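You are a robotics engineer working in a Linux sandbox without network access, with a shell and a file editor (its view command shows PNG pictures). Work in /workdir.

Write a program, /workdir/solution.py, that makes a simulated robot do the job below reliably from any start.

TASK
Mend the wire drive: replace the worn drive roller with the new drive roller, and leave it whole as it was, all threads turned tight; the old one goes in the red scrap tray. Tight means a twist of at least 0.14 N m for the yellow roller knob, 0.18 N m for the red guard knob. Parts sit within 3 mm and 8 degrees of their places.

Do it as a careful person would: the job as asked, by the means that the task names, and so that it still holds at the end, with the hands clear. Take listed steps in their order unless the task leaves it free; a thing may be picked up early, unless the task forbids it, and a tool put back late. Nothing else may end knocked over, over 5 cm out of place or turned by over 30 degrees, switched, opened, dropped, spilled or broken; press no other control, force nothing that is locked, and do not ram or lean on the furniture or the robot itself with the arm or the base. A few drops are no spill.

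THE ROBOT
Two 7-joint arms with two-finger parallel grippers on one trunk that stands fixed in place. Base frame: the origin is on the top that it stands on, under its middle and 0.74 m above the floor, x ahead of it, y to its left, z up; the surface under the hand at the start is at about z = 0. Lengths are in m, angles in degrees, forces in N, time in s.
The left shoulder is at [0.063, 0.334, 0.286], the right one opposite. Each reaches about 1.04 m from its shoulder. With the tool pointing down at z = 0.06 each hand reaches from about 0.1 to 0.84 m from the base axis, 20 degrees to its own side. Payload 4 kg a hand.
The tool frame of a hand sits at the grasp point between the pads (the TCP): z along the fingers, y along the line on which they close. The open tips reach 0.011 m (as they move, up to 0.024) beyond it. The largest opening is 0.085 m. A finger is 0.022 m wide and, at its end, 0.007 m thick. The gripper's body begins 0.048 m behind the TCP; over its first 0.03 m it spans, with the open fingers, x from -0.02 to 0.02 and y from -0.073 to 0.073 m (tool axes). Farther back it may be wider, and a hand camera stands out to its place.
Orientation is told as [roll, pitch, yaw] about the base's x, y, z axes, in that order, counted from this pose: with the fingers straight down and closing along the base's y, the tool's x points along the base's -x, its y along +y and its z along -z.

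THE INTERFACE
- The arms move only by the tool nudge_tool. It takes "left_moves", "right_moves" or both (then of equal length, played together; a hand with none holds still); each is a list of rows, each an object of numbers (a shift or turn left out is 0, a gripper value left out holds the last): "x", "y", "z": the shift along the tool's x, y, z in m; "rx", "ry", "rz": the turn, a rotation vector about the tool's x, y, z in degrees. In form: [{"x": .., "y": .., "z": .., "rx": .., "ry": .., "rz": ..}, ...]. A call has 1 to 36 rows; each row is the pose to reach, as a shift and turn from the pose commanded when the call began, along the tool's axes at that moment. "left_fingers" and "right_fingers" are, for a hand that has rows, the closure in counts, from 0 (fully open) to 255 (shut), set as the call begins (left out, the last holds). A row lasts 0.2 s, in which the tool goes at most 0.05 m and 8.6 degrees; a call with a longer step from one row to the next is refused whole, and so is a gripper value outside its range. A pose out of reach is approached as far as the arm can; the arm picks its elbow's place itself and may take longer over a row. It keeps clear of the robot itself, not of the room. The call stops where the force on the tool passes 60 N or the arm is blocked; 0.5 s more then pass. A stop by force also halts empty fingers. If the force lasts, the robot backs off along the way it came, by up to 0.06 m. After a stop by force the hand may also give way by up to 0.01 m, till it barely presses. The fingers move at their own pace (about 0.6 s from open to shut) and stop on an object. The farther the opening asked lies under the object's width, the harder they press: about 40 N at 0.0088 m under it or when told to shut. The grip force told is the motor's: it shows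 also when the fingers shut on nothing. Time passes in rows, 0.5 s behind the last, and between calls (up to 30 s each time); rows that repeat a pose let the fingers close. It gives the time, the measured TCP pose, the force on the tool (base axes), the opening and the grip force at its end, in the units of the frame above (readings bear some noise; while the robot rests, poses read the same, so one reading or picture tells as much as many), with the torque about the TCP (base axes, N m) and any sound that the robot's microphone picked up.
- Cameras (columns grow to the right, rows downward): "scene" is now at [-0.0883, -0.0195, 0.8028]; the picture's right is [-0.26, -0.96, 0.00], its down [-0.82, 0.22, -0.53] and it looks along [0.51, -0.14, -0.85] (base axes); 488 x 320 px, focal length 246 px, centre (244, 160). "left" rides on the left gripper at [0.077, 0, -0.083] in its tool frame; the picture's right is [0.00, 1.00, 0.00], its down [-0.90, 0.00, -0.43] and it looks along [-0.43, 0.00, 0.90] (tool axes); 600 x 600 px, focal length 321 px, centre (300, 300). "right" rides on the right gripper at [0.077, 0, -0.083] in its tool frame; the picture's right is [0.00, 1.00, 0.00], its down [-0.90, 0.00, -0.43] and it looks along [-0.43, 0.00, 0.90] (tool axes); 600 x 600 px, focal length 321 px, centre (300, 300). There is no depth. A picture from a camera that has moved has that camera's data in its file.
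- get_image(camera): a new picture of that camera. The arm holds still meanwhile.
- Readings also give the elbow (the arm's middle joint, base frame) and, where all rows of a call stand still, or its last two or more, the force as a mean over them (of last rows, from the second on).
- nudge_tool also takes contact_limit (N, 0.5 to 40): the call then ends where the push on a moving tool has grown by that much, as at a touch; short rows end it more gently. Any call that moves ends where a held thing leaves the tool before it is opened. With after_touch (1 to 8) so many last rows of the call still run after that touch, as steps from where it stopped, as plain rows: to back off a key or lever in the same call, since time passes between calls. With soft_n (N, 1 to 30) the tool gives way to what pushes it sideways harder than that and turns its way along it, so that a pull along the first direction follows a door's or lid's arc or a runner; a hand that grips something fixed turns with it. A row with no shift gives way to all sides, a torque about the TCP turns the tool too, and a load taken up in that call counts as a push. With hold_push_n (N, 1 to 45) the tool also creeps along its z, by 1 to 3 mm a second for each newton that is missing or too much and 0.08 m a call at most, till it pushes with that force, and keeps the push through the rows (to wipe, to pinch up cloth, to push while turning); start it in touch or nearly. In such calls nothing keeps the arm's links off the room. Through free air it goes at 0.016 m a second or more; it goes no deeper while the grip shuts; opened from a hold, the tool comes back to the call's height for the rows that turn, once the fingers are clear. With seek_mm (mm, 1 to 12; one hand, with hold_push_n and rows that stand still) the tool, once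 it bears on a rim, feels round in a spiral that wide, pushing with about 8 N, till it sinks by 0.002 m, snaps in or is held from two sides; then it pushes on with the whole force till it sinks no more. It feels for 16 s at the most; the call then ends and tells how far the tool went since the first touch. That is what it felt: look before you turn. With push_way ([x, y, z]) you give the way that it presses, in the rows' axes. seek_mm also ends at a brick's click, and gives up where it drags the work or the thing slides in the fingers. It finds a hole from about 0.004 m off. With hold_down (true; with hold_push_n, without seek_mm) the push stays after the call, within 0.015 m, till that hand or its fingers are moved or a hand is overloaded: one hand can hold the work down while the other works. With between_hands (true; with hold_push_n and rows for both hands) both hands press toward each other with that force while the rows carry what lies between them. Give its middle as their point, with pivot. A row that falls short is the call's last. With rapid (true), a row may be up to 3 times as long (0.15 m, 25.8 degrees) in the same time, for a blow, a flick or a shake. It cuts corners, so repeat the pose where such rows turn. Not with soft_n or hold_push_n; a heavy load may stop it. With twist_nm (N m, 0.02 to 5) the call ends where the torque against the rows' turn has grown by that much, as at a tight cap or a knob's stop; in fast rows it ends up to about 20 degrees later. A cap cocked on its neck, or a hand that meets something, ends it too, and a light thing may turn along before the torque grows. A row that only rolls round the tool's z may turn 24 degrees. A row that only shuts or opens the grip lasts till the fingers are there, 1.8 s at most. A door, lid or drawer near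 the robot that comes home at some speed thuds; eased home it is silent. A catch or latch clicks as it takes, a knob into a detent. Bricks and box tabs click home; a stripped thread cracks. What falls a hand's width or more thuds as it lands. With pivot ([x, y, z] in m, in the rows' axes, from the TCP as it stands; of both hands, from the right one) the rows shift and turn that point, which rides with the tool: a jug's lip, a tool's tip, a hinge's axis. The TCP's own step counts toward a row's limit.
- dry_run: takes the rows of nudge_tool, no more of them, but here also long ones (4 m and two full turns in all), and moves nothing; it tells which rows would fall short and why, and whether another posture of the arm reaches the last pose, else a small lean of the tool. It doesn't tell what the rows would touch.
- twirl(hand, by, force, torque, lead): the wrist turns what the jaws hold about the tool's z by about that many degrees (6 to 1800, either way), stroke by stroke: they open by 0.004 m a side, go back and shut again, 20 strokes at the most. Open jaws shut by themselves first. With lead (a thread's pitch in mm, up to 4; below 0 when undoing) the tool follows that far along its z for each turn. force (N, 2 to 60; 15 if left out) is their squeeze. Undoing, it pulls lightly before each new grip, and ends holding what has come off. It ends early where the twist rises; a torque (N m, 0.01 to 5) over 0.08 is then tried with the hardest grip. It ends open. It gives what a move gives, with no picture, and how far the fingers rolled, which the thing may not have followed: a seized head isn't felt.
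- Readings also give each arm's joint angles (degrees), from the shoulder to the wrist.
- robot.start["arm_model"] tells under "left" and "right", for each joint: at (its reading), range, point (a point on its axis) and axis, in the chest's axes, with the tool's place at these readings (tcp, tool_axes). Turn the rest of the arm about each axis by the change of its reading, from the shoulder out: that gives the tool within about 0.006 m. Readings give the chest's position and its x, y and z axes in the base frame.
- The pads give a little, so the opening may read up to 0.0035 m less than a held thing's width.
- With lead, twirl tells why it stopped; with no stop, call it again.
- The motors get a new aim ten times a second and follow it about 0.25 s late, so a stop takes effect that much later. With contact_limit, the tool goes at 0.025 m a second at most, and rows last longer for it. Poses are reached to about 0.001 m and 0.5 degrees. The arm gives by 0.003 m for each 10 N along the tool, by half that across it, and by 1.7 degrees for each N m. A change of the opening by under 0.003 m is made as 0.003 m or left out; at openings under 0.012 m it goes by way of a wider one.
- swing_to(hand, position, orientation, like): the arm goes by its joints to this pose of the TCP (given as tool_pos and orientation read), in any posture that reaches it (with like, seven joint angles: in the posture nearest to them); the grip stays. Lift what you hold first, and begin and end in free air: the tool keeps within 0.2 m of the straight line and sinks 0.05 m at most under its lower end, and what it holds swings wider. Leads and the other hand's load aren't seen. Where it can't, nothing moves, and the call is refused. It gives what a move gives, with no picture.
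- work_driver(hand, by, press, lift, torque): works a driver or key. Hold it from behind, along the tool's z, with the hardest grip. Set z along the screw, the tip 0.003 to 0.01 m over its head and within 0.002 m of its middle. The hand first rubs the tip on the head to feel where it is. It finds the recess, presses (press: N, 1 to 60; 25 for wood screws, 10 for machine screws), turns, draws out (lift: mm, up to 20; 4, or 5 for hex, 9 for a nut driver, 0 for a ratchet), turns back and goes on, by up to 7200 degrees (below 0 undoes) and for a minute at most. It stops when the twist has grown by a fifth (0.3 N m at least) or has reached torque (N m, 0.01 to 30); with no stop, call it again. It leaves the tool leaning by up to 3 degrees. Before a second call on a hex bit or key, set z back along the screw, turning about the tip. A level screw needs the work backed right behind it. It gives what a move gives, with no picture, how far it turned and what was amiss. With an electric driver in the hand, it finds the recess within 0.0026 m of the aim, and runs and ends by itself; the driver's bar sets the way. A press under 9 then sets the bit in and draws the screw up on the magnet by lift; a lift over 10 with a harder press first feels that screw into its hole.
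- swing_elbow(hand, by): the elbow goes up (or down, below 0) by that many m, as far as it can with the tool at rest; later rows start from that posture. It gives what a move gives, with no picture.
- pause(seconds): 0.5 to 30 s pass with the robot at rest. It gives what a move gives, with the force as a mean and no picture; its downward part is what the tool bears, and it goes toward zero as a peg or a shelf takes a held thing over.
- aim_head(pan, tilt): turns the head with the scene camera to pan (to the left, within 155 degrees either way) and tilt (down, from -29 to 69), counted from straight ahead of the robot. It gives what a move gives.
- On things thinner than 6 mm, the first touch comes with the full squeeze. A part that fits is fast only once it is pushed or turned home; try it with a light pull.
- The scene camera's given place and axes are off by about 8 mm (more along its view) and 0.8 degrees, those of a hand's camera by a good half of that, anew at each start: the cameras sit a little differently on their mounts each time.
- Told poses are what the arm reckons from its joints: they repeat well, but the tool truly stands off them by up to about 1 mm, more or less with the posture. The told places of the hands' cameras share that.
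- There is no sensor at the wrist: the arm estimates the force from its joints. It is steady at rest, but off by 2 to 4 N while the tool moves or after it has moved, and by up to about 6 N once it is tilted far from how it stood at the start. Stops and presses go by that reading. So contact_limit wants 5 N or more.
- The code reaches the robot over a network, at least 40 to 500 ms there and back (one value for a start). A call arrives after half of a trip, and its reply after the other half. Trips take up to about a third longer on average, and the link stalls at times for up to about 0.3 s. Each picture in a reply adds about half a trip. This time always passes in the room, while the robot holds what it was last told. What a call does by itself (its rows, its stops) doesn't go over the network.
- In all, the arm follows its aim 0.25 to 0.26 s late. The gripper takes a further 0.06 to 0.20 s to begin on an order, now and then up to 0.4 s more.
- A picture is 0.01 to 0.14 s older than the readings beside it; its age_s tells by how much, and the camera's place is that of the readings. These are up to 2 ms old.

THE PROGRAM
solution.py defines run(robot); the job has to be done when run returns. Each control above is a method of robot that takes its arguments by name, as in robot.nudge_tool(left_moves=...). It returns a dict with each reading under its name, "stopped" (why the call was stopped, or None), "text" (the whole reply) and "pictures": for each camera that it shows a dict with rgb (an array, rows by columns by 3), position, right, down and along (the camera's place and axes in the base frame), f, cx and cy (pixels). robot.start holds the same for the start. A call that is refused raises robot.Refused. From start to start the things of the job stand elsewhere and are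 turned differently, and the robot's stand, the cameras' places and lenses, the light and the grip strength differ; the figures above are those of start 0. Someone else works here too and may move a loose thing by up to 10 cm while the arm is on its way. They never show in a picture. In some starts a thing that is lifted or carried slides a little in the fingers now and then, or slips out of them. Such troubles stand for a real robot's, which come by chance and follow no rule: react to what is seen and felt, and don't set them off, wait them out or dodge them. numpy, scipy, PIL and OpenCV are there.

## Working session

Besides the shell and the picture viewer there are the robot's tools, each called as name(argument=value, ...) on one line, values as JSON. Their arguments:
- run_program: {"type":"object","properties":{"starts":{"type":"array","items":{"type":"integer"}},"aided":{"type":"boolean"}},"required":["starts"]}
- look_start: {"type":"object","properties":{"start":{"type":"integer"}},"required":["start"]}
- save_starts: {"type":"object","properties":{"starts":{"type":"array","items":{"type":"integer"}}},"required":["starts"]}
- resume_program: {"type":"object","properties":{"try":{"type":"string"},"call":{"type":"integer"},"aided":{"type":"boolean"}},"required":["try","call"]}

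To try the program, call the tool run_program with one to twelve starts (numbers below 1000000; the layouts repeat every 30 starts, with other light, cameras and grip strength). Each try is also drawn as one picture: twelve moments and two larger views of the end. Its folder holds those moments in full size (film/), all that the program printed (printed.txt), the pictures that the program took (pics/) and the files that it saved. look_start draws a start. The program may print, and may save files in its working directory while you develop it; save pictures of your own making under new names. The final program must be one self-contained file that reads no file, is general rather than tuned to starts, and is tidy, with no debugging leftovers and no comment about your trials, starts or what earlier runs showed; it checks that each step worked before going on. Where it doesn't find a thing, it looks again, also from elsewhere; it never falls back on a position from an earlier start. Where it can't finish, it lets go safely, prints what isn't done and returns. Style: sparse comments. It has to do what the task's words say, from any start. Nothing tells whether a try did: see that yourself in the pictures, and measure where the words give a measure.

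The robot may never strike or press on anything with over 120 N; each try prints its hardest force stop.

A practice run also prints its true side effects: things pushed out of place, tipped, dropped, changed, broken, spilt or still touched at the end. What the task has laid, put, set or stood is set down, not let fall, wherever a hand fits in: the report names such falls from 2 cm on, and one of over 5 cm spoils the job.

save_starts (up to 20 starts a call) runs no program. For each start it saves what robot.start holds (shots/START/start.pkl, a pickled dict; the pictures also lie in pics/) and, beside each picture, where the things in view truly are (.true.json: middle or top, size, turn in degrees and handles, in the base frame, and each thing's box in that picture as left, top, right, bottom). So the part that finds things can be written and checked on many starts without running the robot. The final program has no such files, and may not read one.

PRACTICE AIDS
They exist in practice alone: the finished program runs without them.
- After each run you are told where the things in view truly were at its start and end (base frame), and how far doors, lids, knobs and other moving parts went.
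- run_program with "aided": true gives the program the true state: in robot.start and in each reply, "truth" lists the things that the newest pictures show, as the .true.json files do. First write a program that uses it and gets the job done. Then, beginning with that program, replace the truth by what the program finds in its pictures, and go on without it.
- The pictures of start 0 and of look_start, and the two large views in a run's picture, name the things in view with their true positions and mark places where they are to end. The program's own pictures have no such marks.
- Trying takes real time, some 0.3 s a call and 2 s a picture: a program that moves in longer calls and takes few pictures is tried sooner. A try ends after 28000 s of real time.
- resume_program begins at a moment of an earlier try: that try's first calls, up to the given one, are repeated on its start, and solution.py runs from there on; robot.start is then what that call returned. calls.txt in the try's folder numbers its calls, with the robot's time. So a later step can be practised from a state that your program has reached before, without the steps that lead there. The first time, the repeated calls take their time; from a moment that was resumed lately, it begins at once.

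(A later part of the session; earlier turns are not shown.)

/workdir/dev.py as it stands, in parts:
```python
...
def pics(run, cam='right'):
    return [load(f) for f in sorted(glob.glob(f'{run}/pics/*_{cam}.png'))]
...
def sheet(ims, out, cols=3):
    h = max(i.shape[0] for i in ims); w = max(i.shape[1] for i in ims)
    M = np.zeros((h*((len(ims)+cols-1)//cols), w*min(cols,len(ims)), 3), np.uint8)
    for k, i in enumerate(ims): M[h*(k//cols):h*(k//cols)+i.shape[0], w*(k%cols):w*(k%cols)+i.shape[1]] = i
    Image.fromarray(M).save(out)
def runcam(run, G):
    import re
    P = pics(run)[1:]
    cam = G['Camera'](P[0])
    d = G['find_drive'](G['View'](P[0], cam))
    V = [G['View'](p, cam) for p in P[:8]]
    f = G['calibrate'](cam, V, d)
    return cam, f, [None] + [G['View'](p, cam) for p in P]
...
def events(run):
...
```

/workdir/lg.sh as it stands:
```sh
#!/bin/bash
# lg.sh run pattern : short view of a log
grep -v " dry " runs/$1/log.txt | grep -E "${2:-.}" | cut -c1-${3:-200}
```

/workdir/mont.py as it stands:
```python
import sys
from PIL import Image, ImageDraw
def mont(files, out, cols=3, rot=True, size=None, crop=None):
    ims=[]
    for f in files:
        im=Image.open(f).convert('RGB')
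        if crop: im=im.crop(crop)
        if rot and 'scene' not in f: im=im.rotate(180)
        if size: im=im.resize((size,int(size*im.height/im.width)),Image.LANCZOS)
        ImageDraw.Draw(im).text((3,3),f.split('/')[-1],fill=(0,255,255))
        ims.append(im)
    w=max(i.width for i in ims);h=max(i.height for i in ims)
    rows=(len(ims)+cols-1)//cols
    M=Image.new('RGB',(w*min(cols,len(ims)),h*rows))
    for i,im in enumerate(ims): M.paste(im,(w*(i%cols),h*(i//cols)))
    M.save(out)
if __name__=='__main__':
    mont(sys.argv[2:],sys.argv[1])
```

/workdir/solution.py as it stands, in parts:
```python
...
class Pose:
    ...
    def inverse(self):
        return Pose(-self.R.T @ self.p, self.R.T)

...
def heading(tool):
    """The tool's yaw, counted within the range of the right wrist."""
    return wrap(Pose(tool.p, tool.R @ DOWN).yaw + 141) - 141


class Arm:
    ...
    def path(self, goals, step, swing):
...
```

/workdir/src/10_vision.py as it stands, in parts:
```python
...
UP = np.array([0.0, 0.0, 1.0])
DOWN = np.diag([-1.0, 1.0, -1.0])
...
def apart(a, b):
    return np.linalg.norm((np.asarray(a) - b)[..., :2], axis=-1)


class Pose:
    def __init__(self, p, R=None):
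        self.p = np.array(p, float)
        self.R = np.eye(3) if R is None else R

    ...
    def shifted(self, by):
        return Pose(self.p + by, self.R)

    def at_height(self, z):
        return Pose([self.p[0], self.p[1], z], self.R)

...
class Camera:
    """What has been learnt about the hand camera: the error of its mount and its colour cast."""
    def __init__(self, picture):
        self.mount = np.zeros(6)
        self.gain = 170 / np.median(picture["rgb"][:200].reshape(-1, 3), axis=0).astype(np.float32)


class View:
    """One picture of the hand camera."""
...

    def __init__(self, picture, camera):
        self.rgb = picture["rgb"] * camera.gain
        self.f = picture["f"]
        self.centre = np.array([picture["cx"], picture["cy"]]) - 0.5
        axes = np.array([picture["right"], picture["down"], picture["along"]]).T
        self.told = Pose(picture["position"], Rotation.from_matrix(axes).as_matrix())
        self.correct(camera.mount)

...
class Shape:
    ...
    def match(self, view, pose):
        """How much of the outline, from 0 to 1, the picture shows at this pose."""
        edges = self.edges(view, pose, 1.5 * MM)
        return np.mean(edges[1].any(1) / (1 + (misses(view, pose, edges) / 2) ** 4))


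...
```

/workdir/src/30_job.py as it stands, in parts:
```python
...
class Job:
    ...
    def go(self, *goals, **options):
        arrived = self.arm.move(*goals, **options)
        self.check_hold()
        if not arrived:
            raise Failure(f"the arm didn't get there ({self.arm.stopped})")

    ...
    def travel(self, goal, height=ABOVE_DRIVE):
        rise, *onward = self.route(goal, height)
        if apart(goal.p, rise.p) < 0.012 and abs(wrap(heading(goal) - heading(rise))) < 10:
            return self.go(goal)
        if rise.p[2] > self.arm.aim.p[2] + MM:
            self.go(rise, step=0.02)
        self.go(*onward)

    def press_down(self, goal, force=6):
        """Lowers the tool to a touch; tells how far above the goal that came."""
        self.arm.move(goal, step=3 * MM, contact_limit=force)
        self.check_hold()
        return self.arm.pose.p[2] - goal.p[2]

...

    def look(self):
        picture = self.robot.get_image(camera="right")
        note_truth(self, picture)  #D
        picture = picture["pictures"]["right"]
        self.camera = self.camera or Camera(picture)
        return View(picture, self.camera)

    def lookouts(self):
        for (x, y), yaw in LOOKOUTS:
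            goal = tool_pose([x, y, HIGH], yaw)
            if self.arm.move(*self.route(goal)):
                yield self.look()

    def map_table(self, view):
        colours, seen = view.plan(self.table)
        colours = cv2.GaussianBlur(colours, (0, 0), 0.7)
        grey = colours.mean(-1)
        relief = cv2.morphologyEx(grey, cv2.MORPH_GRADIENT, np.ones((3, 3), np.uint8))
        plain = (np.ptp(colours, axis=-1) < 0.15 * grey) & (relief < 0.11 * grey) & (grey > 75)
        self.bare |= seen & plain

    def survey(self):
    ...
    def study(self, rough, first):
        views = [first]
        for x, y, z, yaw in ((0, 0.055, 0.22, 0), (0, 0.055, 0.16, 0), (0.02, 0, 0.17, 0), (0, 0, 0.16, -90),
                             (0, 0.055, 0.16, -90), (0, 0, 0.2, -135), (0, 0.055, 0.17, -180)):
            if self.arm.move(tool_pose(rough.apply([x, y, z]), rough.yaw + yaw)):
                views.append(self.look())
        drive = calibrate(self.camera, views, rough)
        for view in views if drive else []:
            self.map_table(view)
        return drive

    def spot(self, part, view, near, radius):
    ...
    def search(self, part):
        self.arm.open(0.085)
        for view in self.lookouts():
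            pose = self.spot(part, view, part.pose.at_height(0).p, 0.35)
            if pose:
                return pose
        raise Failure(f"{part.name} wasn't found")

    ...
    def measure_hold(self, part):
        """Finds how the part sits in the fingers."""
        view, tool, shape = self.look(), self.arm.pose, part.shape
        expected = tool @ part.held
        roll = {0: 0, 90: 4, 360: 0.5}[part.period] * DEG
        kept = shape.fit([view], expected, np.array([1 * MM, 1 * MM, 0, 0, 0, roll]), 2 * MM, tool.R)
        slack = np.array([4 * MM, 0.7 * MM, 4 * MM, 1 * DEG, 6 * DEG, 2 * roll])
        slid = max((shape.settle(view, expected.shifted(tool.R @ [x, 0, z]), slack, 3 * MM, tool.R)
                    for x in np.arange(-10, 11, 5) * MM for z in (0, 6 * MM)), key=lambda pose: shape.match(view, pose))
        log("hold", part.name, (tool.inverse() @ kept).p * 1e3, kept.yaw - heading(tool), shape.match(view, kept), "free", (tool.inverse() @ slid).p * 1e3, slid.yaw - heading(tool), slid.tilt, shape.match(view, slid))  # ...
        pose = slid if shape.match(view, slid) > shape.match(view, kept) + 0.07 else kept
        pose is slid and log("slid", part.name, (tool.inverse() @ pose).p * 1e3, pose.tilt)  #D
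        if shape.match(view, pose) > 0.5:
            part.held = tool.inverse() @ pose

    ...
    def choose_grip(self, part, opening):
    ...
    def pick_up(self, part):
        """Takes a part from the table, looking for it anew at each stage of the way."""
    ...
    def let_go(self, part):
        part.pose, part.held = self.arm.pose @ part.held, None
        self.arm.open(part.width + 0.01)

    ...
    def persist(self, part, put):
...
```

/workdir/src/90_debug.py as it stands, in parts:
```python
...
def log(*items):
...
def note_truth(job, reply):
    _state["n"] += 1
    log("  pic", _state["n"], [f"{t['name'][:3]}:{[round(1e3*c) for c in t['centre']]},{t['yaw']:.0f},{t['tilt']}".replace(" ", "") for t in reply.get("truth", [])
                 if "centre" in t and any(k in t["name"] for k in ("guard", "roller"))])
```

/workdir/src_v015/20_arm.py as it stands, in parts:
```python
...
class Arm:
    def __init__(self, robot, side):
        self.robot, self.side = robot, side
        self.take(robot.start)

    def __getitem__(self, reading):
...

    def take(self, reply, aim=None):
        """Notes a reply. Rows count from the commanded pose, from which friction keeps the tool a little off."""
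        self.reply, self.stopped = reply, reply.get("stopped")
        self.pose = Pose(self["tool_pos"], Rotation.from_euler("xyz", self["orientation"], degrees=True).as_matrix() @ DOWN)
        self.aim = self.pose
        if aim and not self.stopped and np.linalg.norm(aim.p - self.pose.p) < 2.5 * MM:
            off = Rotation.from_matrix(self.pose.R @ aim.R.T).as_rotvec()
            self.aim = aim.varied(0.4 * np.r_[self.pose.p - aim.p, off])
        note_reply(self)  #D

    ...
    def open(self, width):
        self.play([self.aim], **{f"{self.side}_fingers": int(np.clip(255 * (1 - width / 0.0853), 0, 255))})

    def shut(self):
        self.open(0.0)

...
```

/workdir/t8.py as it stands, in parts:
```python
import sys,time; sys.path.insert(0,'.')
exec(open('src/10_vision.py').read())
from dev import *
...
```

View /workdir/view/a.png

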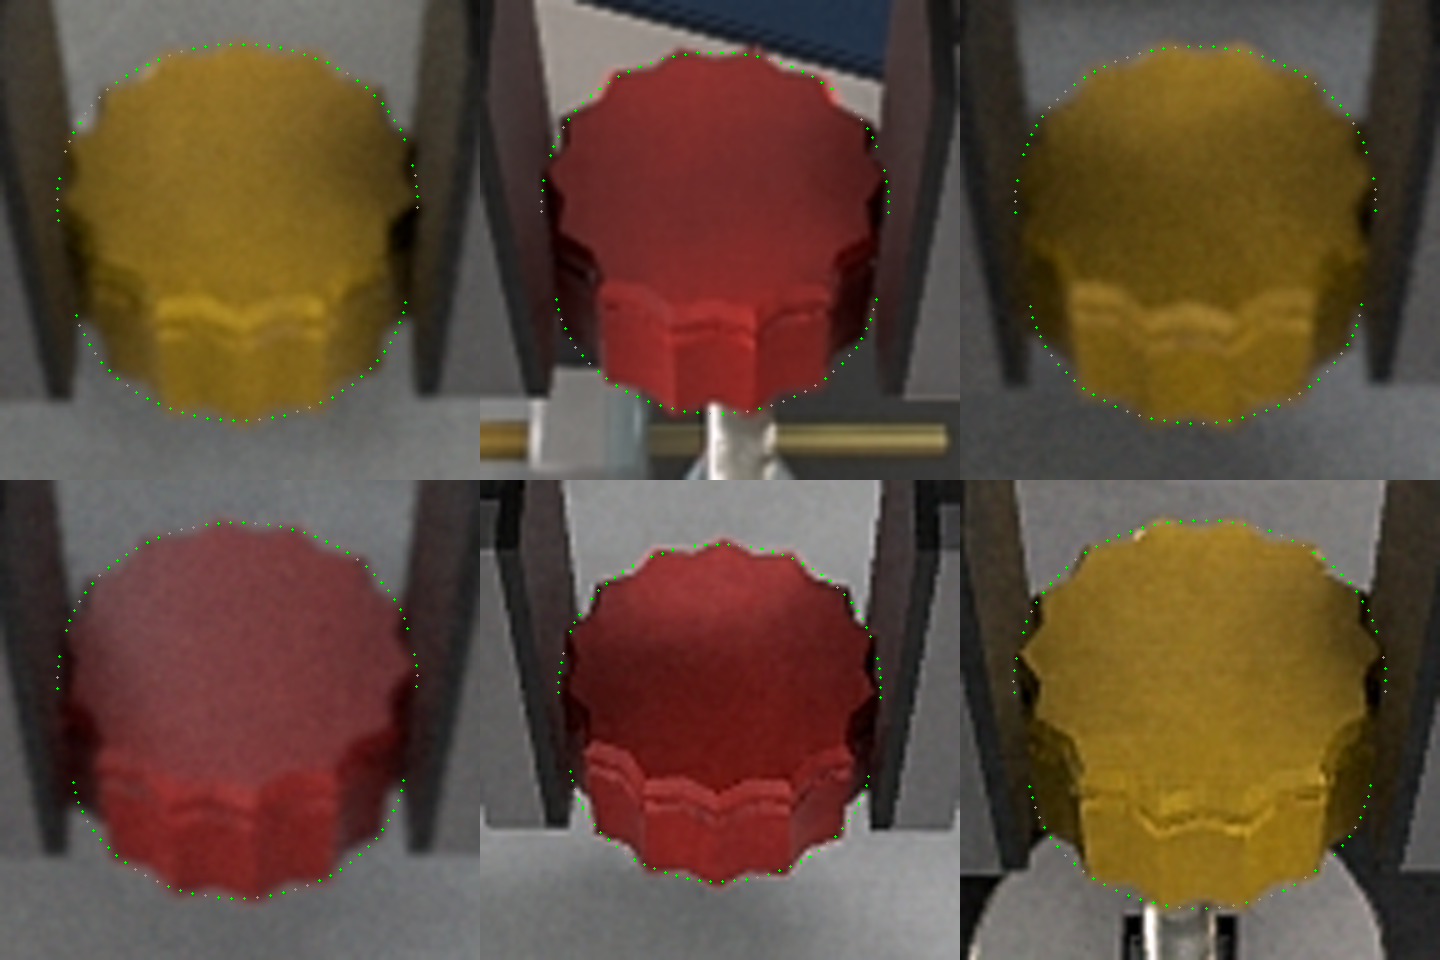

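```bash
cd /workdir && cat > holds.py <<'E'
import sys,re,glob,numpy as np
# per carry: kept x (match) / free x,z,tilt / true x,z in tool, true tilt
for run in sys.argv[2:]:
    print('==',run); out=''
    for l in open(run+'/log.txt'):
        w=l.split()
        if len(w)<3: continue
        if w[1]=='r': nums=[float(x) for x in re.findall(r'-?\d+\.\d*',l)]; P=np.array(nums[1:4])*1e3; o=nums[4:7]
        if w[1]=='pic': tr=l
        if w[1]=='=====' or w[1]=='FAILURE':
            if out: print(out)
            out=''
        if w[1]=='hold' and re.search(sys.argv[1],w[3]):
            name=w[3]; key={'guard':'cle'}.get(name,name[:3])
            m=re.search(key+r':\[(-?\d+),(-?\d+),(-?\d+)\],(-?\d+),(\d+)',tr)
            n=[float(x) for x in re.findall(r'-?\d+\.\d*',l)]
            t=list(map(float,m.groups())) if m else [np.nan]*5
            h={'guard':6,'new':6,'worn':6}.get(name,8.5)
            out=(out or '%4d %-6s'%(n[0],name))+' | %4.1f,%4.1f(%.2f) T%4.1f,%d'%(n[1],n[3],n[5],P[2]-t[2]+h,t[4])
    if out: print(out)
E
python holds.py "red|yellow" runs/016_start* | cut -c1-150
```

```text
== runs/016_start1
 278 red    | -0.4,27.6(0.88) T27.4,0 | -0.5,27.6(0.86) T26.8,0 | -0.3,27.6(0.29) T26.7,0
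 537 yellow |  1.8,27.3(0.84) T27.8,0 |  2.5,27.3(0.81) T28.6,0 |  2.6,27.3(0.72) T28.3,0
 634 yellow |  0.1,26.3(0.88) T25.8,0 |  0.4,26.3(0.81) T26.3,0 | -2.5,29.0(0.94) T26.1,3 | -2.8,29.0(0.90) T26.4,2
 893 red    | -0.4,26.9(0.93) T26.4,1 | -0.4,26.9(0.88) T26.9,1 | -1.3,26.9(0.53) T27.0,1 | -3.7,29.9(0.86) T27.2,4
== runs/016_start10
 295 red    |  1.8,27.6(0.86) T27.5,0 |  1.6,27.6(0.83) T26.7,0 | -0.7,30.0(0.86) T27.3,0
 596 yellow |  1.6,27.4(0.78) T27.7,0 |  2.3,27.4(0.86) T27.5,0 |  1.9,27.4(0.61) T27.7,0
 728 yellow | -0.1,27.0(0.86) T26.5,0 |  0.1,27.0(0.76) T27.3,0 | -3.7,30.5(0.92) T26.5,4 | -3.5,30.5(0.86) T26.7,4
== runs/016_start17
 293 red    |  1.4,27.6(0.91) T27.5,0 |  1.4,27.6(0.91) T27.3,0 | -0.1,27.6(0.89) T27.0,0
 584 yellow |  1.8,27.5(0.81) T27.8,0 |  1.6,27.5(0.87) T28.2,0 | -0.8,27.5(0.84) T28.4,0
 703 yellow | -0.5,27.3(0.89) T26.8,0 | -0.5,27.3(0.89) T26.7,0 |  0.7,27.3(0.87) T26.7,0 |  0.3,27.3(0.90) T26.8,0
 990 red    |  0.5,26.8(0.88) T26.3,0 |  0.1,26.8(0.85) T27.1,0 |  1.4,26.8(0.88) T26.4,0 |  1.1,26.8(0.87) T27.1,0
== runs/016_start2
 282 red    |  1.0,27.7(0.89) T27.6,0 |  1.0,27.7(0.85) T27.2,0 |  0.5,29.6(0.91) T27.5,0
 567 yellow |  1.9,27.5(0.82) T28.5,0 |  2.0,27.5(0.91) T28.4,0 |  2.5,27.5(0.74) T28.3,0
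 672 yellow | -0.1,26.9(0.92) T26.4,0 | -0.2,26.9(0.88) T26.6,0 | -0.1,26.9(0.86) T26.2,0 | -0.0,26.9(0.87) T26.1,0
 932 red    |  0.2,27.0(0.86) T26.5,0 |  0.3,27.0(0.80) T26.8,0 | -1.8,29.4(0.90) T27.1,2 | -1.8,29.4(0.87) T27.3,2
== runs/016_start3
 273 red    | -1.6,27.5(0.88) T26.6,0 | -1.9,27.5(0.87) T26.4,0 | -1.7,27.5(0.45) T26.7,0
 541 yellow | -1.5,27.4(0.85) T27.1,0 | -1.6,27.4(0.86) T27.2,0 | -0.5,27.4(0.86) T26.6,1
 642 yellow | -0.6,27.3(0.89) T26.8,0 | -0.4,27.3(0.89) T27.0,0 | -1.4,27.3(0.84) T27.1,0 | -1.9,27.3(0.87) T26.6,0
 921 red    |  0.2,26.8(0.83) T26.3,0 |  0.4,26.8(0.78) T26.9,0 | -2.9,29.3(0.88) T27.2,3 | -3.0,29.3(0.84) T26.8,3
== runs/016_start4
 289 red    |  2.1,27.5(0.87) T27.4,0 |  1.5,27.5(0.87) T27.4,0 | -1.3,27.5(0.90) T27.0,0
 570 yellow |  2.6,27.5(0.80) T27.9,0 |  2.3,27.5(0.87) T27.3,0 |  0.8,27.5(0.89) T27.5,0
 700 yellow |  1.4,27.2(0.86) T26.7,0 |  0.9,27.2(0.87) T26.4,0 |  1.5,27.2(0.88) T27.4,0 |  1.4,27.2(0.88) T26.8,0
 991 red    |  0.2,27.2(0.90) T26.7,0 | -0.1,27.2(0.89) T26.7,0 |  1.8,27.2(0.86) T27.2,0 |  1.8,27.2(0.85) T26.3,0
== runs/016_start6
 275 red    |  1.2,27.4(0.88) T26.8,0 |  0.9,27.4(0.85) T27.1,0 |  1.4,27.4(0.79) T27.4,0
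 537 yellow |  2.2,27.5(0.88) T28.4,0 |  2.5,27.5(0.83) T28.3,0 |  1.0,27.5(0.82) T28.2,1
 636 yellow | -0.3,26.9(0.91) T26.4,0 | -0.3,26.9(0.84) T26.4,0 | -0.7,26.9(0.88) T27.1,0 | -0.5,26.9(0.86) T26.8,0
 895 red    | -0.1,27.1(0.84) T26.6,0 |  0.1,27.1(0.84) T26.9,0 |  0.3,27.1(0.80) T27.0,0 |  0.5,27.1(0.85) T26.9,0
== runs/016_start7
 290 red    |  2.9,27.6(0.86) T27.8,0 |  2.9,27.6(0.77) T27.8,0 | -1.7,30.9(0.87) T27.7,0
 581 yellow |  1.9,27.6(0.81) T27.3,0 |  2.3,27.6(0.90) T26.5,0 | -0.0,27.6(0.88) T26.7,0
 700 yellow | -0.3,27.3(0.90) T26.8,0 | -0.6,27.3(0.85) T27.6,0 |  2.0,27.3(0.82) T27.2,0 | -0.2,29.2(0.88) T27.2,0
 987 red    |  0.1,27.0(0.94) T26.5,1 |  0.1,27.0(0.89) T27.5,1 |  2.2,27.0(0.87) T27.1,0 |  2.5,27.0(0.86) T27.2,1
== runs/016_start8
 282 red    |  3.4,27.6(0.85) T28.5,0 |  1.1,29.7(0.91) T28.1,0 | -1.6,29.7(0.84) T28.1,0
== runs/016_start9
 270 red    |  1.4,27.6(0.91) T26.5,0 |  0.4,27.6(0.88) T26.1,0 | -0.0,27.6(0.87) T27.0,0
 558 yellow |  1.1,27.6(0.87) T27.8,0 |  1.5,27.6(0.88) T27.4,0 | -0.3,27.6(0.88) T26.9,0
 740 yellow |  0.1,26.9(0.89) T26.4,0 |  0.2,26.9(0.80) T27.5,0 | -1.8,29.8(0.90) T26.6,3 | -1.5,29.8(0.83) T27.0,3
1015 red    |  0.5,27.4(0.92) T26.9,0 |  0.5,27.4(0.81) T27.8,0 | -1.2,30.2(0.78) T27.6,4 | -1.9,30.2(0.76) T27.2,4
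```

```bash
cd /workdir && cat >> dev.py <<'E'
def tools(run, G):
    import re
    from scipy.spatial.transform import Rotation
    out=[None]
    for l in open(run+'/log.txt'):
        w=l.split()
        if len(w)<3: continue
        if w[1]=='r': n=[float(x) for x in re.findall(r'-?\d+\.\d*',l)]
        if w[1]=='pic': out.append(G['Pose'](n[1:4],Rotation.from_euler('xyz',n[4:7],degrees=True).as_matrix()@G['DOWN']))
    return out
E
cat > t15.py <<'E'
import sys,time,re; sys.path.insert(0,'.')
exec(open('solution.py').read())
from dev import *
np.set_printoptions(precision=2,suppress=True,linewidth=200)
run='runs/016_start7'
cam,f,V=runcam(run,globals()); T=tools(run,globals())
R0=None
for n in list(range(1,9))+[e[0] for e in events(run) if e[1]=='hold' and e[2] in('yellow','red')]:
    d=T[n].inverse()@V[n].told; R0=d.R if R0 is None else R0
    print(n,round(heading(T[n])),d.p*1e3,Rotation.from_matrix(R0.T@d.R).as_rotvec(degrees=True))
ims=[]
for n,k,nm,l,tr in [e for e in events(run) if e[1]=='hold' and e[2]=='yellow'][3:]+[e for e in events(run) if e[1]=='hold' and e[2]=='red'][3:]:
    print(n,l[:70].strip(),tr,T[n].p*1e3)
    ims.append(cv2.resize(np.clip(V[n].rgb,0,255).astype(np.uint8)[300:420,240:360],None,fx=3,fy=3,interpolation=cv2.INTER_CUBIC)[::-1,::-1])
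sheet(ims,'view/a.png',4)
E
python t15.py
```

```text
1 0 [ 77.8   -1.16 -82.9 ] [0. 0. 0.]
2 1 [ 78.37  -0.73 -82.66] [ 0.01  0.11 -0.01]
3 1 [ 78.07  -1.04 -82.66] [ 0.02  0.08 -0.  ]
4 1 [ 77.87  -0.8  -82.57] [ 0.01  0.01 -0.06]
5 -89 [ 75.92  -1.19 -82.83] [-0.09  0.08 -0.11]
6 -89 [ 75.06  -1.7  -82.76] [ 0.01  0.09 -0.02]
7 -134 [ 75.54  -0.09 -82.47] [-0.04  0.12 -0.07]
8 -179 [ 75.8    1.14 -83.  ] [ 0.02  0.1  -0.03]
15 -280 [ 78.25   0.88 -83.04] [0.09 0.07 0.01]
16 -280 [ 78.02   1.32 -82.73] [0.1  0.09 0.02]
17 -90 [ 76.05  -0.69 -82.67] [ 0.01  0.04 -0.03]
28 -290 [ 77.94   0.51 -82.74] [ 0.04  0.1  -0.01]
29 -290 [ 78.04   0.47 -82.74] [0.08 0.11 0.01]
30 -90 [ 75.89  -0.92 -82.63] [-0.06  0.12  0.  ]
49 -90 [ 75.85  -1.17 -82.83] [-0.01  0.07 -0.04]
50 -90 [ 75.45  -1.16 -82.63] [-0.03  0.07 -0.04]
51 0 [ 78.01  -1.25 -82.68] [0.04 0.05 0.01]
52 0 [ 77.72  -0.77 -82.87] [-0.02  0.08  0.02]
71 -90 [ 75.8   -0.93 -83.  ] [ 0.03  0.07 -0.02]
72 -90 [ 75.84  -0.93 -82.37] [-0.09  0.07 -0.01]
73 0 [ 77.76  -0.94 -82.93] [ 0.07  0.03 -0.05]
74 0 [ 78.01  -1.2  -82.67] [ 0.04  0.06 -0.12]
49 700.4 hold the yellow knob [-0.26 -1.28 27.3 ] 90.197 0.904 free [-1 [443.0, -11.0, 9.0, -3.0, 0.0] [442.9 -10.6  27.3]
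50 702.7 hold the yellow knob [-0.62 -1.31 27.3 ] 90.197 0.847 free [-1 [443.0, -11.0, 28.0, -3.0, 0.0] [442.3 -10.5  47.1]
51 709.4 hold the yellow knob [ 1.96 -1.46 27.3 ] 90.197 0.821 free [ 0 [373.0, -166.0, 123.0, 88.0, 0.0] [ 373.3 -165.   141.7]
52 711.3 hold the yellow knob [-0.18 -0.86 29.24] 90.197 0.880 free [ 0 [375.0, -165.0, 113.0, 88.0, 0.0] [ 374.8 -164.8  131.7]
71 987.8 hold the red knob [ 0.11 -1.09 27.  ] 90.126 0.936 free [-0.48 [411.0, -36.0, 9.0, 0.0, 1.0] [410.6 -36.3  27. ]
72 990.1 hold the red knob [ 0.13 -1.16 27.  ] 90.126 0.891 free [-0.58 [411.0, -36.0, 28.0, 0.0, 1.0] [410.8 -36.3  47. ]
73 996.6 hold the red knob [ 2.23 -1.21 27.  ] 90.126 0.869 free [ 0.98 [374.0, -111.0, 150.0, 91.0, 0.0] [ 374.3 -110.1  168.6]
74 998.7 hold the red knob [ 2.54 -1.39 27.  ] 90.126 0.858 free [ 1.26 [376.0, -110.0, 137.0, 91.0, 1.0] [ 376.5 -109.4  155.7]
```

View /workdir/view/a.png

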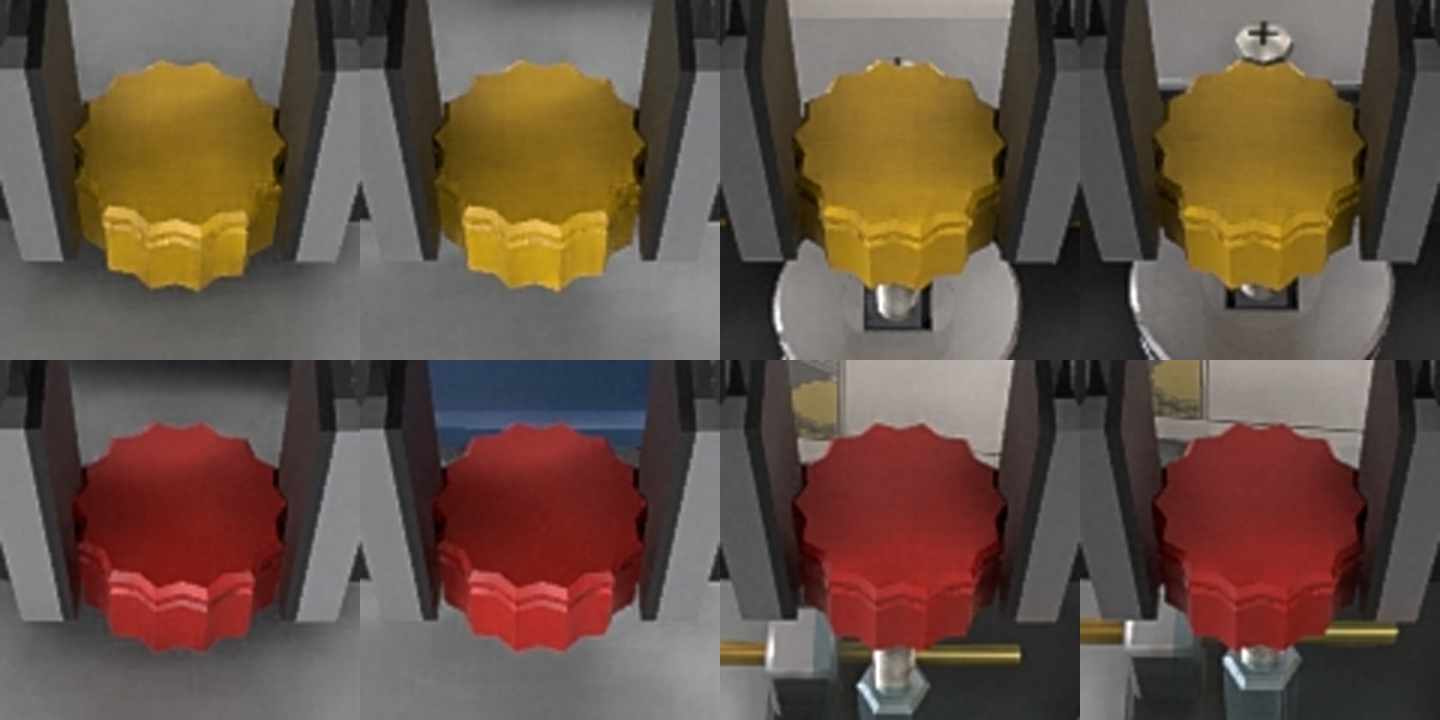

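```bash
cd /workdir; cat > troubles.py <<'E'
import sys,re,numpy as np
for run in sys.argv[1:]:
    last={}; out=[]; P=None; w_=1; lastP=None
    for l in open(run+'/log.txt'):
        w=l.split()
        if len(w)<3: continue
        if w[1]=='r':
            n=[float(x) for x in re.findall(r'-?\d+\.\d*',l)]; P=np.array(n[1:4])*1e3; w_=n[11]
            if 'left the tool' in l: out.append('%d SLIP z=%d'%(n[0],P[2]))
        if w[1]=='pic':
            for k,x,y,z,yaw,t in re.findall(r'(\w+):\[(-?\d+),(-?\d+),(-?\d+)\],(-?\d+),(\d+)',l):
                p=np.array([x,y,z],float)
                if k in last and p[2]<15 and last[k][0][2]<15 and np.linalg.norm(p-last[k][0])>12:
                    out.append('%s MOVED %s %s->%s tool %s->%s'%(w[0],k,last[k][0][:2].astype(int),p[:2].astype(int),(last[k][1]-last[k][0]).astype(int),(P-last[k][0]).astype(int)))
                if int(t)>8 and (k not in last or last[k][2]<=8): out.append('%s TILT %s %s %s'%(w[0],k,p,t))
                last[k]=(p,P,int(t))
    print(run[5:],' ; '.join(out))
E
python troubles.py runs/015_start* runs/016_start*; python holds.py "guard|new|worn" runs/016_start* | cut -c1-150 | grep -v == | awk '{f=0; n=split($0,a,"T"); for(i=3;i<=n;i++){split(a[i],b,","); split(a[2],c,","); if((b[1]-c[1])^2>2.2) f=1} if(f) print}'
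```

```text
015_start0 569 SLIP z=133 ; 642.8 MOVED yel [384  26]->[363 110] tool [  0   0 157]->[ 0 -1 58]
015_start5 893.7 MOVED red [284  35]->[350  32] tool [  0   0 157]->[ 1  0 58]
016_start1 
016_start10 745.3 TILT yel [-232. -157. -332.] 90 ; 756.7 MOVED yel [-232 -157]->[-1589  -138] tool [605  -8 459]->[605  -8 477]
016_start17 935.8 MOVED cle [250  70]->[177  40] tool [ -1  -1 157]->[-1 -1 56]
016_start2 
016_start3 
016_start4 641 SLIP z=160 ; 927 SLIP z=167
016_start6 
016_start7 965.6 MOVED red [360 -12]->[412 -36] tool [ -1   0 158]->[-1 -1 57]
016_start8 320 SLIP z=146 ; 325.2 TILT cle [ 366. -164.  112.] 19
016_start9 
 340 guard  | -0.5,23.6(0.82) T23.6,1 | -0.6,23.6(0.77) T24.0,1 | -0.5,24.1(0.47) T25.5,0
 318 guard  |  0.1,23.5(0.89) T23.5,1 |  0.1,23.5(0.89) T24.0,1 |  1.3,23.5(0.58) T26.1,0
 960 guard  |  0.1,22.7(0.45) T22.7,0 |  0.4,23.3(0.90) T23.2,0 | -0.8,23.3(0.45) T27.9,1 | -1.2,28.0(0.92) T27.8,0
```

```bash
cd /workdir && ./lg.sh 016_start8 . 250 | awk '$1>312 && $1<328' | sed 's/red:[^ ]* //; s/wor:[^ )]*//; s/new:[^ ]* //; s/yel:[^ ]* //' | cut -c1-200;  ./lg.sh 016_start4 . 250 | awk '($1>634 && $1<652) || ($1>921 && $1<940)' | sed 's/red:[^ ]* //; s/wor:[^ )]*//;  s/yel:[^ ]* //; s/F \[.*J ([^)]*)//' | cut -c1-160
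```

```text
  313.5     r [0.3745, -0.1669, 0.1595] [0.0, 0.1, -90.1] F [-1.2, 1.3, 1.8] Tz -0.02 w 0.0665 J (35 18 10 116 -4 46 67) 
  313.5   pic 19 (cle:[375,-165,108],-90,0 )
  313.5 rise the guard [-0.0334  0.3411  0.2166] -0.024 0.861
  316.9     r [0.374, -0.1661, 0.1248] [0.0, 0.1, -90.0] F [0.5, 2.0, 2.0] Tz -0.05 w 0.0665 J (34 22 9 119 -6 40 68) 
  318.6     r [0.3743, -0.166, 0.1251] [0.0, 0.1, -89.5] F [2.4, 0.4, 2.6] Tz 0.22 w 0.054 J (34 22 9 119 -5 40 69) 
  318.6   pic 20 (cle:[374,-165,108],-90,1 )
  318.6 hold the guard [-0.21 -0.62 23.1 ] 89.582 0.838 free [-0.25 -0.63 23.43] 89.571 0.894 0.911
  318.6 slid the guard [-0.25 -0.63 23.43] 0.894
  320.4     r [0.3739, -0.1661, 0.1465] [0.1, 0.2, -89.5] F [0.1, 0.6, 0.7] Tz 0.05 w 0.0 J (36 19 12 118 -6 44 69) stopped in row 5 (right hand): the held thing left the tool; the commanded pose is n
  321.6     r [0.3739, -0.1661, 0.1465] [0.1, 0.2, -89.6] F [0.2, 0.6, 0.7] Tz 0.05 w 0.0 J (36 19 12 118 -6 44 69) 
  321.6 FAILURE the guard slipped out of the fingers
  322.8     r [0.3731, -0.1667, 0.1668] [0.1, 0.2, -89.6] F [1.3, 0.7, 0.4] Tz 0.03 w 0.0 J (37 17 12 116 -5 48 68) 
  324.2     r [0.3731, -0.1667, 0.1666] [0.1, 0.1, -89.6] F [1.3, 0.7, 0.4] Tz 0.03 w 0.0853 J (37 17 12 116 -5 48 68) 
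  325.2     r [0.3742, -0.1667, 0.1754] [0.1, 0.2, -89.6] F [0.5, 1.7, 0.1] Tz -0.03 w 0.0853 J (37 16 12 115 -4 49 68) 
  325.2   pic 21 (cle:[366,-164,112],-101,19 )
  325.2 rise the guard [ 0.7   0.27 10.88] 1.132 0.116
  326.2     r [0.3741, -0.1667, 0.1751] [0.1, 0.1, -90.1] F [0.0, 0.5, 0.1] Tz -0.04 w 0.0853 J (37 16 12 115 -4 49 68) 
  635.0     r [0.2284, -0.0332, 0.0252] [0.1, 0.1, -44.8]  
  636.8     r [0.2285, -0.0332, 0.0254] [0.2, 0.1, -44.8]  
  636.8   pic 41 (new:[228,-33,6],135,0 cle:[226,71,6],0,0 )
  636.8 hold the new roller [ 0.08 -1.22 25.4 ] 90.158 0.819 free [-0.13 -1.31 25.55] 89.721 0.756 0.837
  639.0     r [0.2283, -0.0332, 0.0449] [0.2, 0.2, -44.8]  
  639.0   pic 42 (new:[228,-33,26],135,0 cle:[226,71,6],0,0 )
  639.0 hold the new roller [-0.18 -1.4  25.4 ] 91.987 0.857 free [ 0.16 -1.46 24.9 ] 90.413 0.334 0.850
  641.1     r [0.228, -0.0338, 0.1601] [0.2, 0.1, -44.7]  heard: thud | stopped in row 6 (right hand): the held thing left the tool; the commanded pose is now t
  642.4     r [0.228, -0.0338, 0.1601] [0.1, 0.1, -44.8]  
  642.4 FAILURE the new roller slipped out of the fingers
  644.0     r [0.2282, -0.0337, 0.2603] [0.2, 0.1, -44.8]  
  648.7     r [0.3451, -0.1168, 0.2799] [-0.1, 0.1, -0.1]  
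  650.2     r [0.3447, -0.1167, 0.3004] [-0.1, 0.1, -0.1]  
  651.6     r [0.3446, -0.1168, 0.3] [-0.1, 0.1, -0.1]  
  922.2     r [0.2267, 0.0693, 0.023] [0.2, 0.0, -0.3]  
  922.2   pic 67 (new:[375,-115,82],-180,0 cle:[227,69,6],0,0 )
  922.2 hold the guard [ 0.11 -1.45 23.  ] 89.569 0.563 free [-0.46 -1.82 23.57] 90.066 0.235 0.909
  922.2 slid the guard [-0.46 -1.82 23.57] 0.235
  924.4     r [0.2269, 0.0688, 0.0435] [0.2, -0.1, -0.3]  
  924.4   pic 68 (new:[375,-115,82],-180,0 cle:[227,69,26],0,0 )
  924.4 hold the guard [ 0.18 -1.58 23.57] 90.092 0.887 free [ 0.43 -1.58 23.54] 90.101 0.158 0.905
  927.0     r [0.2265, 0.0699, 0.1672] [0.2, -0.2, -0.3]  heard: thud | stopped in row 8 (right hand): the held thing left the tool; the commanded pose is now t
  928.2     r [0.2267, 0.0699, 0.1671] [0.1, -0.2, -0.3]  
  928.2 FAILURE the guard slipped out of the fingers
  929.5     r [0.2263, 0.0695, 0.1874] [0.1, -0.2, -0.3]  
  930.9     r [0.2263, 0.0695, 0.1871] [0.1, -0.2, -0.3]  
  934.4     r [0.3751, -0.1166, 0.1747] [-0.1, 0.1, -89.9]  
  934.4   pic 69 (new:[375,-115,82],-180,0 cle:[226,69,6],-3,0 )
  934.4 rise the guard [ 0.73 -0.04  5.33] -1.306 0.072
  935.5     r [0.3751, -0.1164, 0.1748] [-0.1, 0.1, -89.8]  
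```

```bash
cd /workdir && ls runs/016_start8/pics | sed -n 20,30p | tr '\n' ' '; python - <<'E'
from dev import *
from mont import mont
P=pics('runs/016_start8')
mont([P[i]['file'] for i in (19,21,22,25)],'view/a.png',cols=2,crop=(50,60,550,460),size=700)
E
```

```text
022_right.png 024_right.json 024_right.png 028_right.json 028_right.png 031_right.json 031_right.png 039_right.json 039_right.png 043_right.json 043_right.png 
```

View /workdir/view/a.png

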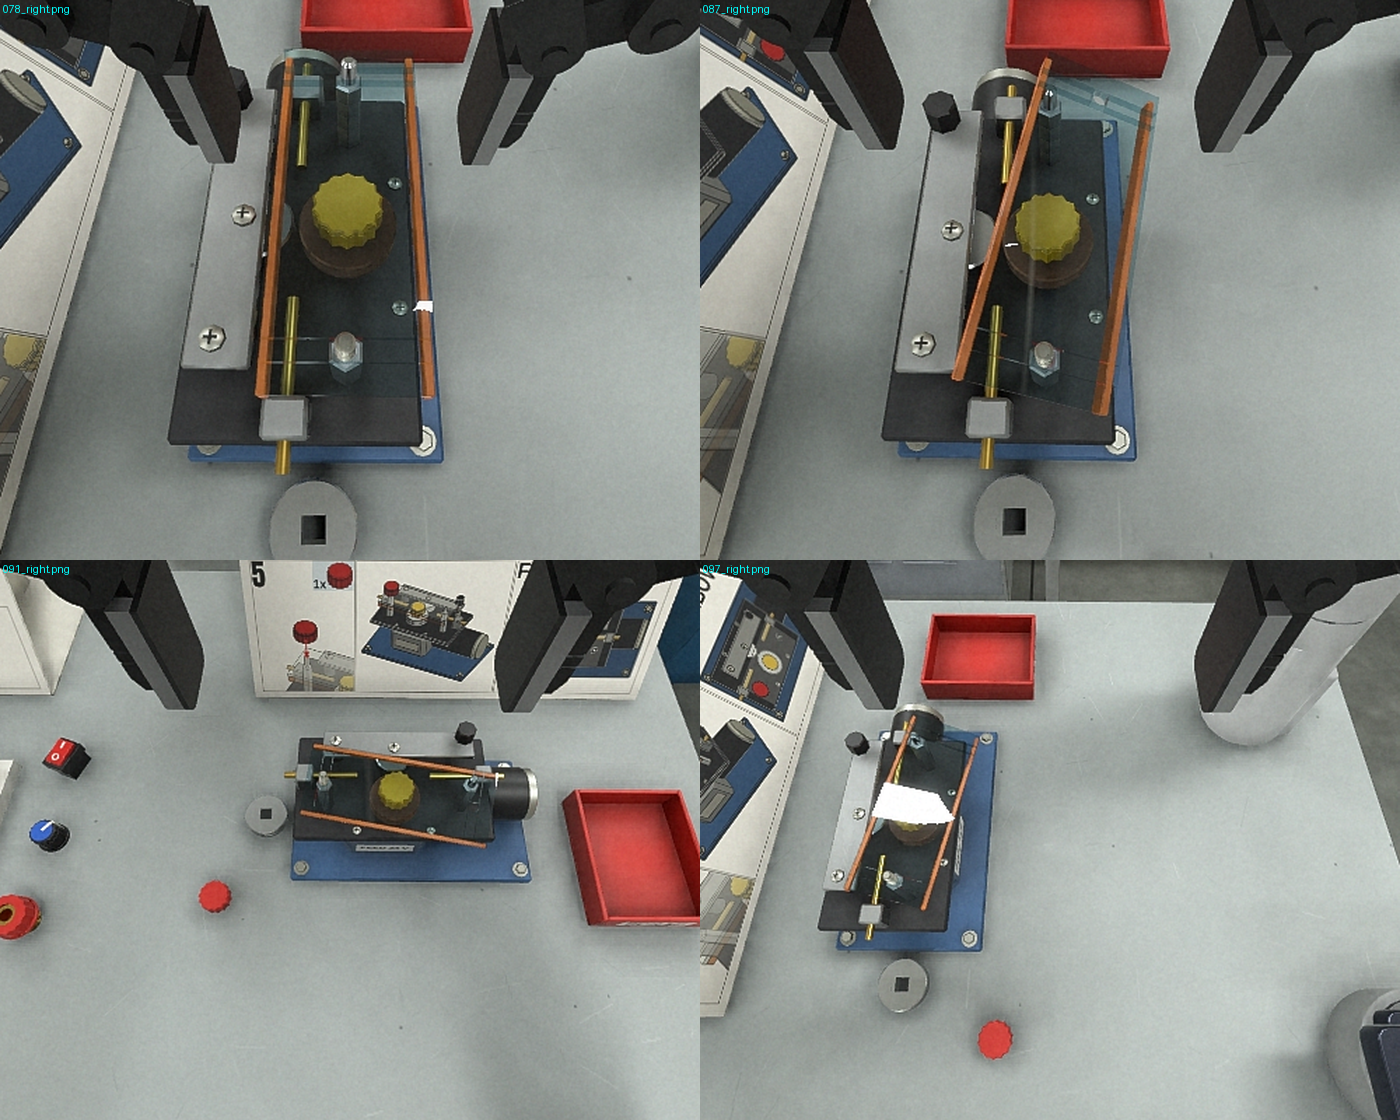

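```bash
cd /workdir && python - <<'E'
p='src/20_arm.py'; s=open(p).read()
s=s.replace('''        self.robot, self.side = robot, side
''','''        self.robot, self.side = robot, side
        self.bias = np.zeros(3)
''')
s=s.replace('''        self.pose = Pose(self["tool_pos"], Rotation.from_euler("xyz", self["orientation"], degrees=True).as_matrix() @ DOWN)
        self.aim = self.pose
''','''        self.aim = self.pose = self.read(reply)
''')
s=s.replace('''    def take(self, reply, aim=None):''','''    def read(self, reply):
        turned = Rotation.from_euler("xyz", reply[f"{self.side}_orientation"], degrees=True)
        return Pose(reply[f"{self.side}_tool_pos"] + self.bias, turned.as_matrix() @ DOWN)

    def agree_with(self, views):
        """Takes out the steady shift between the readings of the tool's place and of its camera's."""
        terms = np.vstack([np.hstack([view.tool.R, np.eye(3)[:, :2]]) for view in views])
        gaps = np.concatenate([view.told.p - view.tool.p for view in views])
        x = np.linalg.lstsq(terms, gaps, rcond=None)[0]  #D
        log("agree", x * 1e3, (terms @ x - gaps).reshape(-1, 3).std(0) * 1e3)  #D
        shift = np.append(np.linalg.lstsq(terms, gaps, rcond=None)[0][3:], 0)
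        self.bias, self.pose, self.aim = self.bias + shift, self.pose.shifted(shift), self.aim.shifted(shift)

    def take(self, reply, aim=None):''')
open(p,'w').write(s)
p='src/10_vision.py'; s=open(p).read()
s=s.replace('''    def __init__(self, picture, camera):
        self.rgb = picture["rgb"] * camera.gain
''','''    def __init__(self, picture, camera, tool=None):
        self.rgb, self.tool = picture["rgb"] * camera.gain, tool
''')
open(p,'w').write(s)
p='src/30_job.py'; s=open(p).read()
old=s[s.index("    def look(self):"):s.index("    def lookouts(self):")]
s=s.replace(old,'''    def look(self):
        reply = self.robot.get_image(camera="right")
        note_truth(self, reply)  #D
        self.camera = self.camera or Camera(reply["pictures"]["right"])
        view = View(reply["pictures"]["right"], self.camera, self.arm.read(reply))  #D
        log("    cam", (view.tool.inverse() @ view.told).p * 1e3, (view.tool.p - self.arm.pose.p) * 1e3, (view.tool.p - self.arm.aim.p) * 1e3)  #D
        return View(reply["pictures"]["right"], self.camera, self.arm.read(reply))

''')
s=s.replace('''        for view in views if drive else []:
            self.map_table(view)
''','''        if drive:
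            self.arm.agree_with(views)
            for view in views:
                self.map_table(view)
''')
s=s.replace('''        view, tool, shape = self.look(), self.arm.pose, part.shape
''','''        view, shape = self.look(), part.shape
        tool = view.tool
''')
s=s.replace("pose = slid if shape.match(view, slid) > shape.match(view, kept) + 0.07 else kept","pose = slid if shape.match(view, slid) > shape.match(view, kept) + (0.07 if part.period else 0.3) else kept")
open(p,'w').write(s)
E
cat > x_stress.py <<'E'
def run(robot):
    job = Job(robot); job.survey()
    red, yellow, guard, worn, new = job.parts
    def take(part):
        job.take(part)
    job.persist(red, job.park)
    def lift_and_back(part):
        start = job.arm.aim
        job.go(start.at_height(0.185), step=0.006)
        job.measure_hold(part)
        job.go(start.shifted(0.01 * UP))
        job.press_down(start.shifted(-0.01 * UP)); job.let_go(part); part.pose = part.pose.at_height(0)
    for k in range(14):
        for part in (red, red, new):
            log("=====", part.name)
            try:
                if part.lost:
                    job.arm.open(0.085); job.look()
                    part.pose = job.search(part); part.lost = False
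                tool = job.choose_grip(part, part.width + .018)
                job.arm.open(part.width + .018)
                job.travel(tool.shifted(0.04 * UP), 0.08)
                pose = job.spot(part, job.look(), part.pose.p, .13)
                if not pose or apart(pose.p, part.pose.p) > .002:
                    part.pose = pose or part.pose; job.pick_up(part)
                else:
                    job.press_down(tool, 8); job.arm.shut(); part.held = job.arm.pose.inverse() @ part.pose
                lift_and_back(part)
            except Failure as f:
                log("FAILURE", f)
E
python build.py x_stress.py
```

```text
1083 lines
```

run_program(starts=[4,8], aided=true)

```text
start 4: the program crashed; ended at 27 s after 6 calls; force stops 0; side effects: none; picture: runs/017_start4/film.png
truly, at the start (base frame, m): new drive roller middle [0.228, -0.032, 0.006], turned 135.0 degrees; clear roller guard middle [0.375, -0.115, 0.108], turned -90.0 degrees; yellow roller knob middle [0.375, -0.115, 0.097], turned -90.0 degrees; red guard knob middle [0.375, -0.06, 0.122], turned -90.0 degrees; worn drive roller middle [0.375, -0.115, 0.082], turned -90.0 degrees; red scrap tray top [0.35, -0.34, 0.004], turned -90.0 degrees; drive leaflet middle [0.567, -0.091, 0.133], turned -78.0 degrees; red scrap tray middle [0.35, -0.34, 0.015], turned -90.0 degrees; mains rocker middle [0.445, 0.205, 0.017], turned -110.0 degrees; blue pointer knob middle [0.367, 0.205, 0.011], turned -130.0 degrees; yellow lamp lens middle [0.42, 0.28, 0.019], turned -90.0 degrees; green lamp lens middle [0.375, 0.28, 0.019], turned -90.0 degrees; red cable socket middle [0.29, 0.205, 0.017], turned -90.0 degrees
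truly, at the end (base frame, m): new drive roller middle [0.228, -0.032, 0.006], turned 135.0 degrees; clear roller guard middle [0.375, -0.115, 0.108], turned -90.0 degrees; yellow roller knob middle [0.375, -0.115, 0.097], turned -90.0 degrees; red guard knob middle [0.375, -0.06, 0.122], turned -90.0 degrees; worn drive roller middle [0.375, -0.115, 0.082], turned -90.0 degrees; red scrap tray top [0.35, -0.34, 0.004], turned -90.0 degrees; drive leaflet middle [0.567, -0.091, 0.133], turned -78.0 degrees; red scrap tray middle [0.35, -0.34, 0.015], turned -90.0 degrees; panel leaflet middle [0.629, 0.465, 0.133], turned -90.0 degrees; green lamp lens middle [0.375, 0.28, 0.019], turned -90.0 degrees; yellow lamp lens middle [0.42, 0.28, 0.019], turned -90.0 degrees
Traceback (most recent call last):
  File "solution.py", line 1054, in run
    job = Job(robot); job.survey()
                      ~~~~~~~~~~^^
  File "solution.py", line 660, in survey
    for view in self.lookouts():
                ~~~~~~~~~~~~~^^
  File "solution.py", line 644, in lookouts
    yield self.look()
          ~~~~~~~~~^^
  File "solution.py", line 636, in look
    view = View(reply["pictures"]["right"], self.camera, self.arm.read(reply))  #D
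                                                         ~~~~~~~~~~~~~^^^^^^^
  File "solution.py", line 440, in read
    turned = Rotation.from_euler("xyz", reply[f"{self.side}_orientation"], degrees=True)
                                        ~~~~~^^^^^^^^^^^^^^^^^^^^^^^^^^^^
KeyError: 'right_orientation'

start 8: the program crashed; ended at 28 s after 6 calls; force stops 0; side effects: none; picture: runs/017_start8/film.png
truly, at the start (base frame, m): new drive roller middle [0.39, -0.049, 0.006], turned -178.0 degrees; clear roller guard middle [0.375, -0.165, 0.108], turned -90.0 degrees; yellow roller knob middle [0.375, -0.165, 0.097], turned -90.0 degrees; red guard knob middle [0.375, -0.11, 0.122], turned -90.0 degrees; worn drive roller middle [0.375, -0.165, 0.082], turned -90.0 degrees; red scrap tray top [0.35, -0.39, 0.004], turned -90.0 degrees; drive leaflet middle [0.628, -0.234, 0.133], turned -90.0 degrees; red scrap tray middle [0.35, -0.39, 0.015], turned -90.0 degrees; mains rocker middle [0.445, 0.155, 0.017], turned -110.0 degrees; blue pointer knob middle [0.367, 0.155, 0.011], turned -130.0 degrees; yellow lamp lens middle [0.42, 0.23, 0.019], turned -90.0 degrees; green lamp lens middle [0.375, 0.23, 0.019], turned -90.0 degrees; red cable socket middle [0.29, 0.155, 0.017], turned -90.0 degrees
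truly, at the end (base frame, m): new drive roller middle [0.39, -0.049, 0.006], turned -178.0 degrees; clear roller guard middle [0.375, -0.165, 0.108], turned -90.0 degrees; yellow roller knob middle [0.375, -0.165, 0.097], turned -90.0 degrees; red guard knob middle [0.375, -0.11, 0.122], turned -90.0 degrees; worn drive roller middle [0.375, -0.165, 0.082], turned -90.0 degrees; red scrap tray top [0.35, -0.39, 0.004], turned -90.0 degrees; panel leaflet middle [0.629, 0.415, 0.133], turned -90.0 degrees; drive leaflet middle [0.628, -0.234, 0.133], turned -90.0 degrees; red scrap tray middle [0.35, -0.39, 0.015], turned -90.0 degrees; red cable socket middle [0.29, 0.155, 0.017], turned -90.0 degrees; blue pointer knob middle [0.367, 0.155, 0.011], turned -130.0 degrees; mains rocker middle [0.445, 0.155, 0.017], turned -110.0 degrees; green lamp lens middle [0.375, 0.23, 0.019], turned -90.0 degrees; panel fuse middle [0.33, 0.23, 0.023], turned 180.0 degrees; yellow lamp lens middle [0.42, 0.23, 0.019], turned -90.0 degrees
Traceback (most recent call last):
  File "solution.py", line 1054, in run
    job = Job(robot); job.survey()
                      ~~~~~~~~~~^^
  File "solution.py", line 660, in survey
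    for view in self.lookouts():
                ~~~~~~~~~~~~~^^
  File "solution.py", line 644, in lookouts
    yield self.look()
          ~~~~~~~~~^^
  File "solution.py", line 636, in look
    view = View(reply["pictures"]["right"], self.camera, self.arm.read(reply))  #D
                                                         ~~~~~~~~~~~~~^^^^^^^
  File "solution.py", line 440, in read
    turned = Rotation.from_euler("xyz", reply[f"{self.side}_orientation"], degrees=True)
                                        ~~~~~^^^^^^^^^^^^^^^^^^^^^^^^^^^^
KeyError: 'right_orientation'
```

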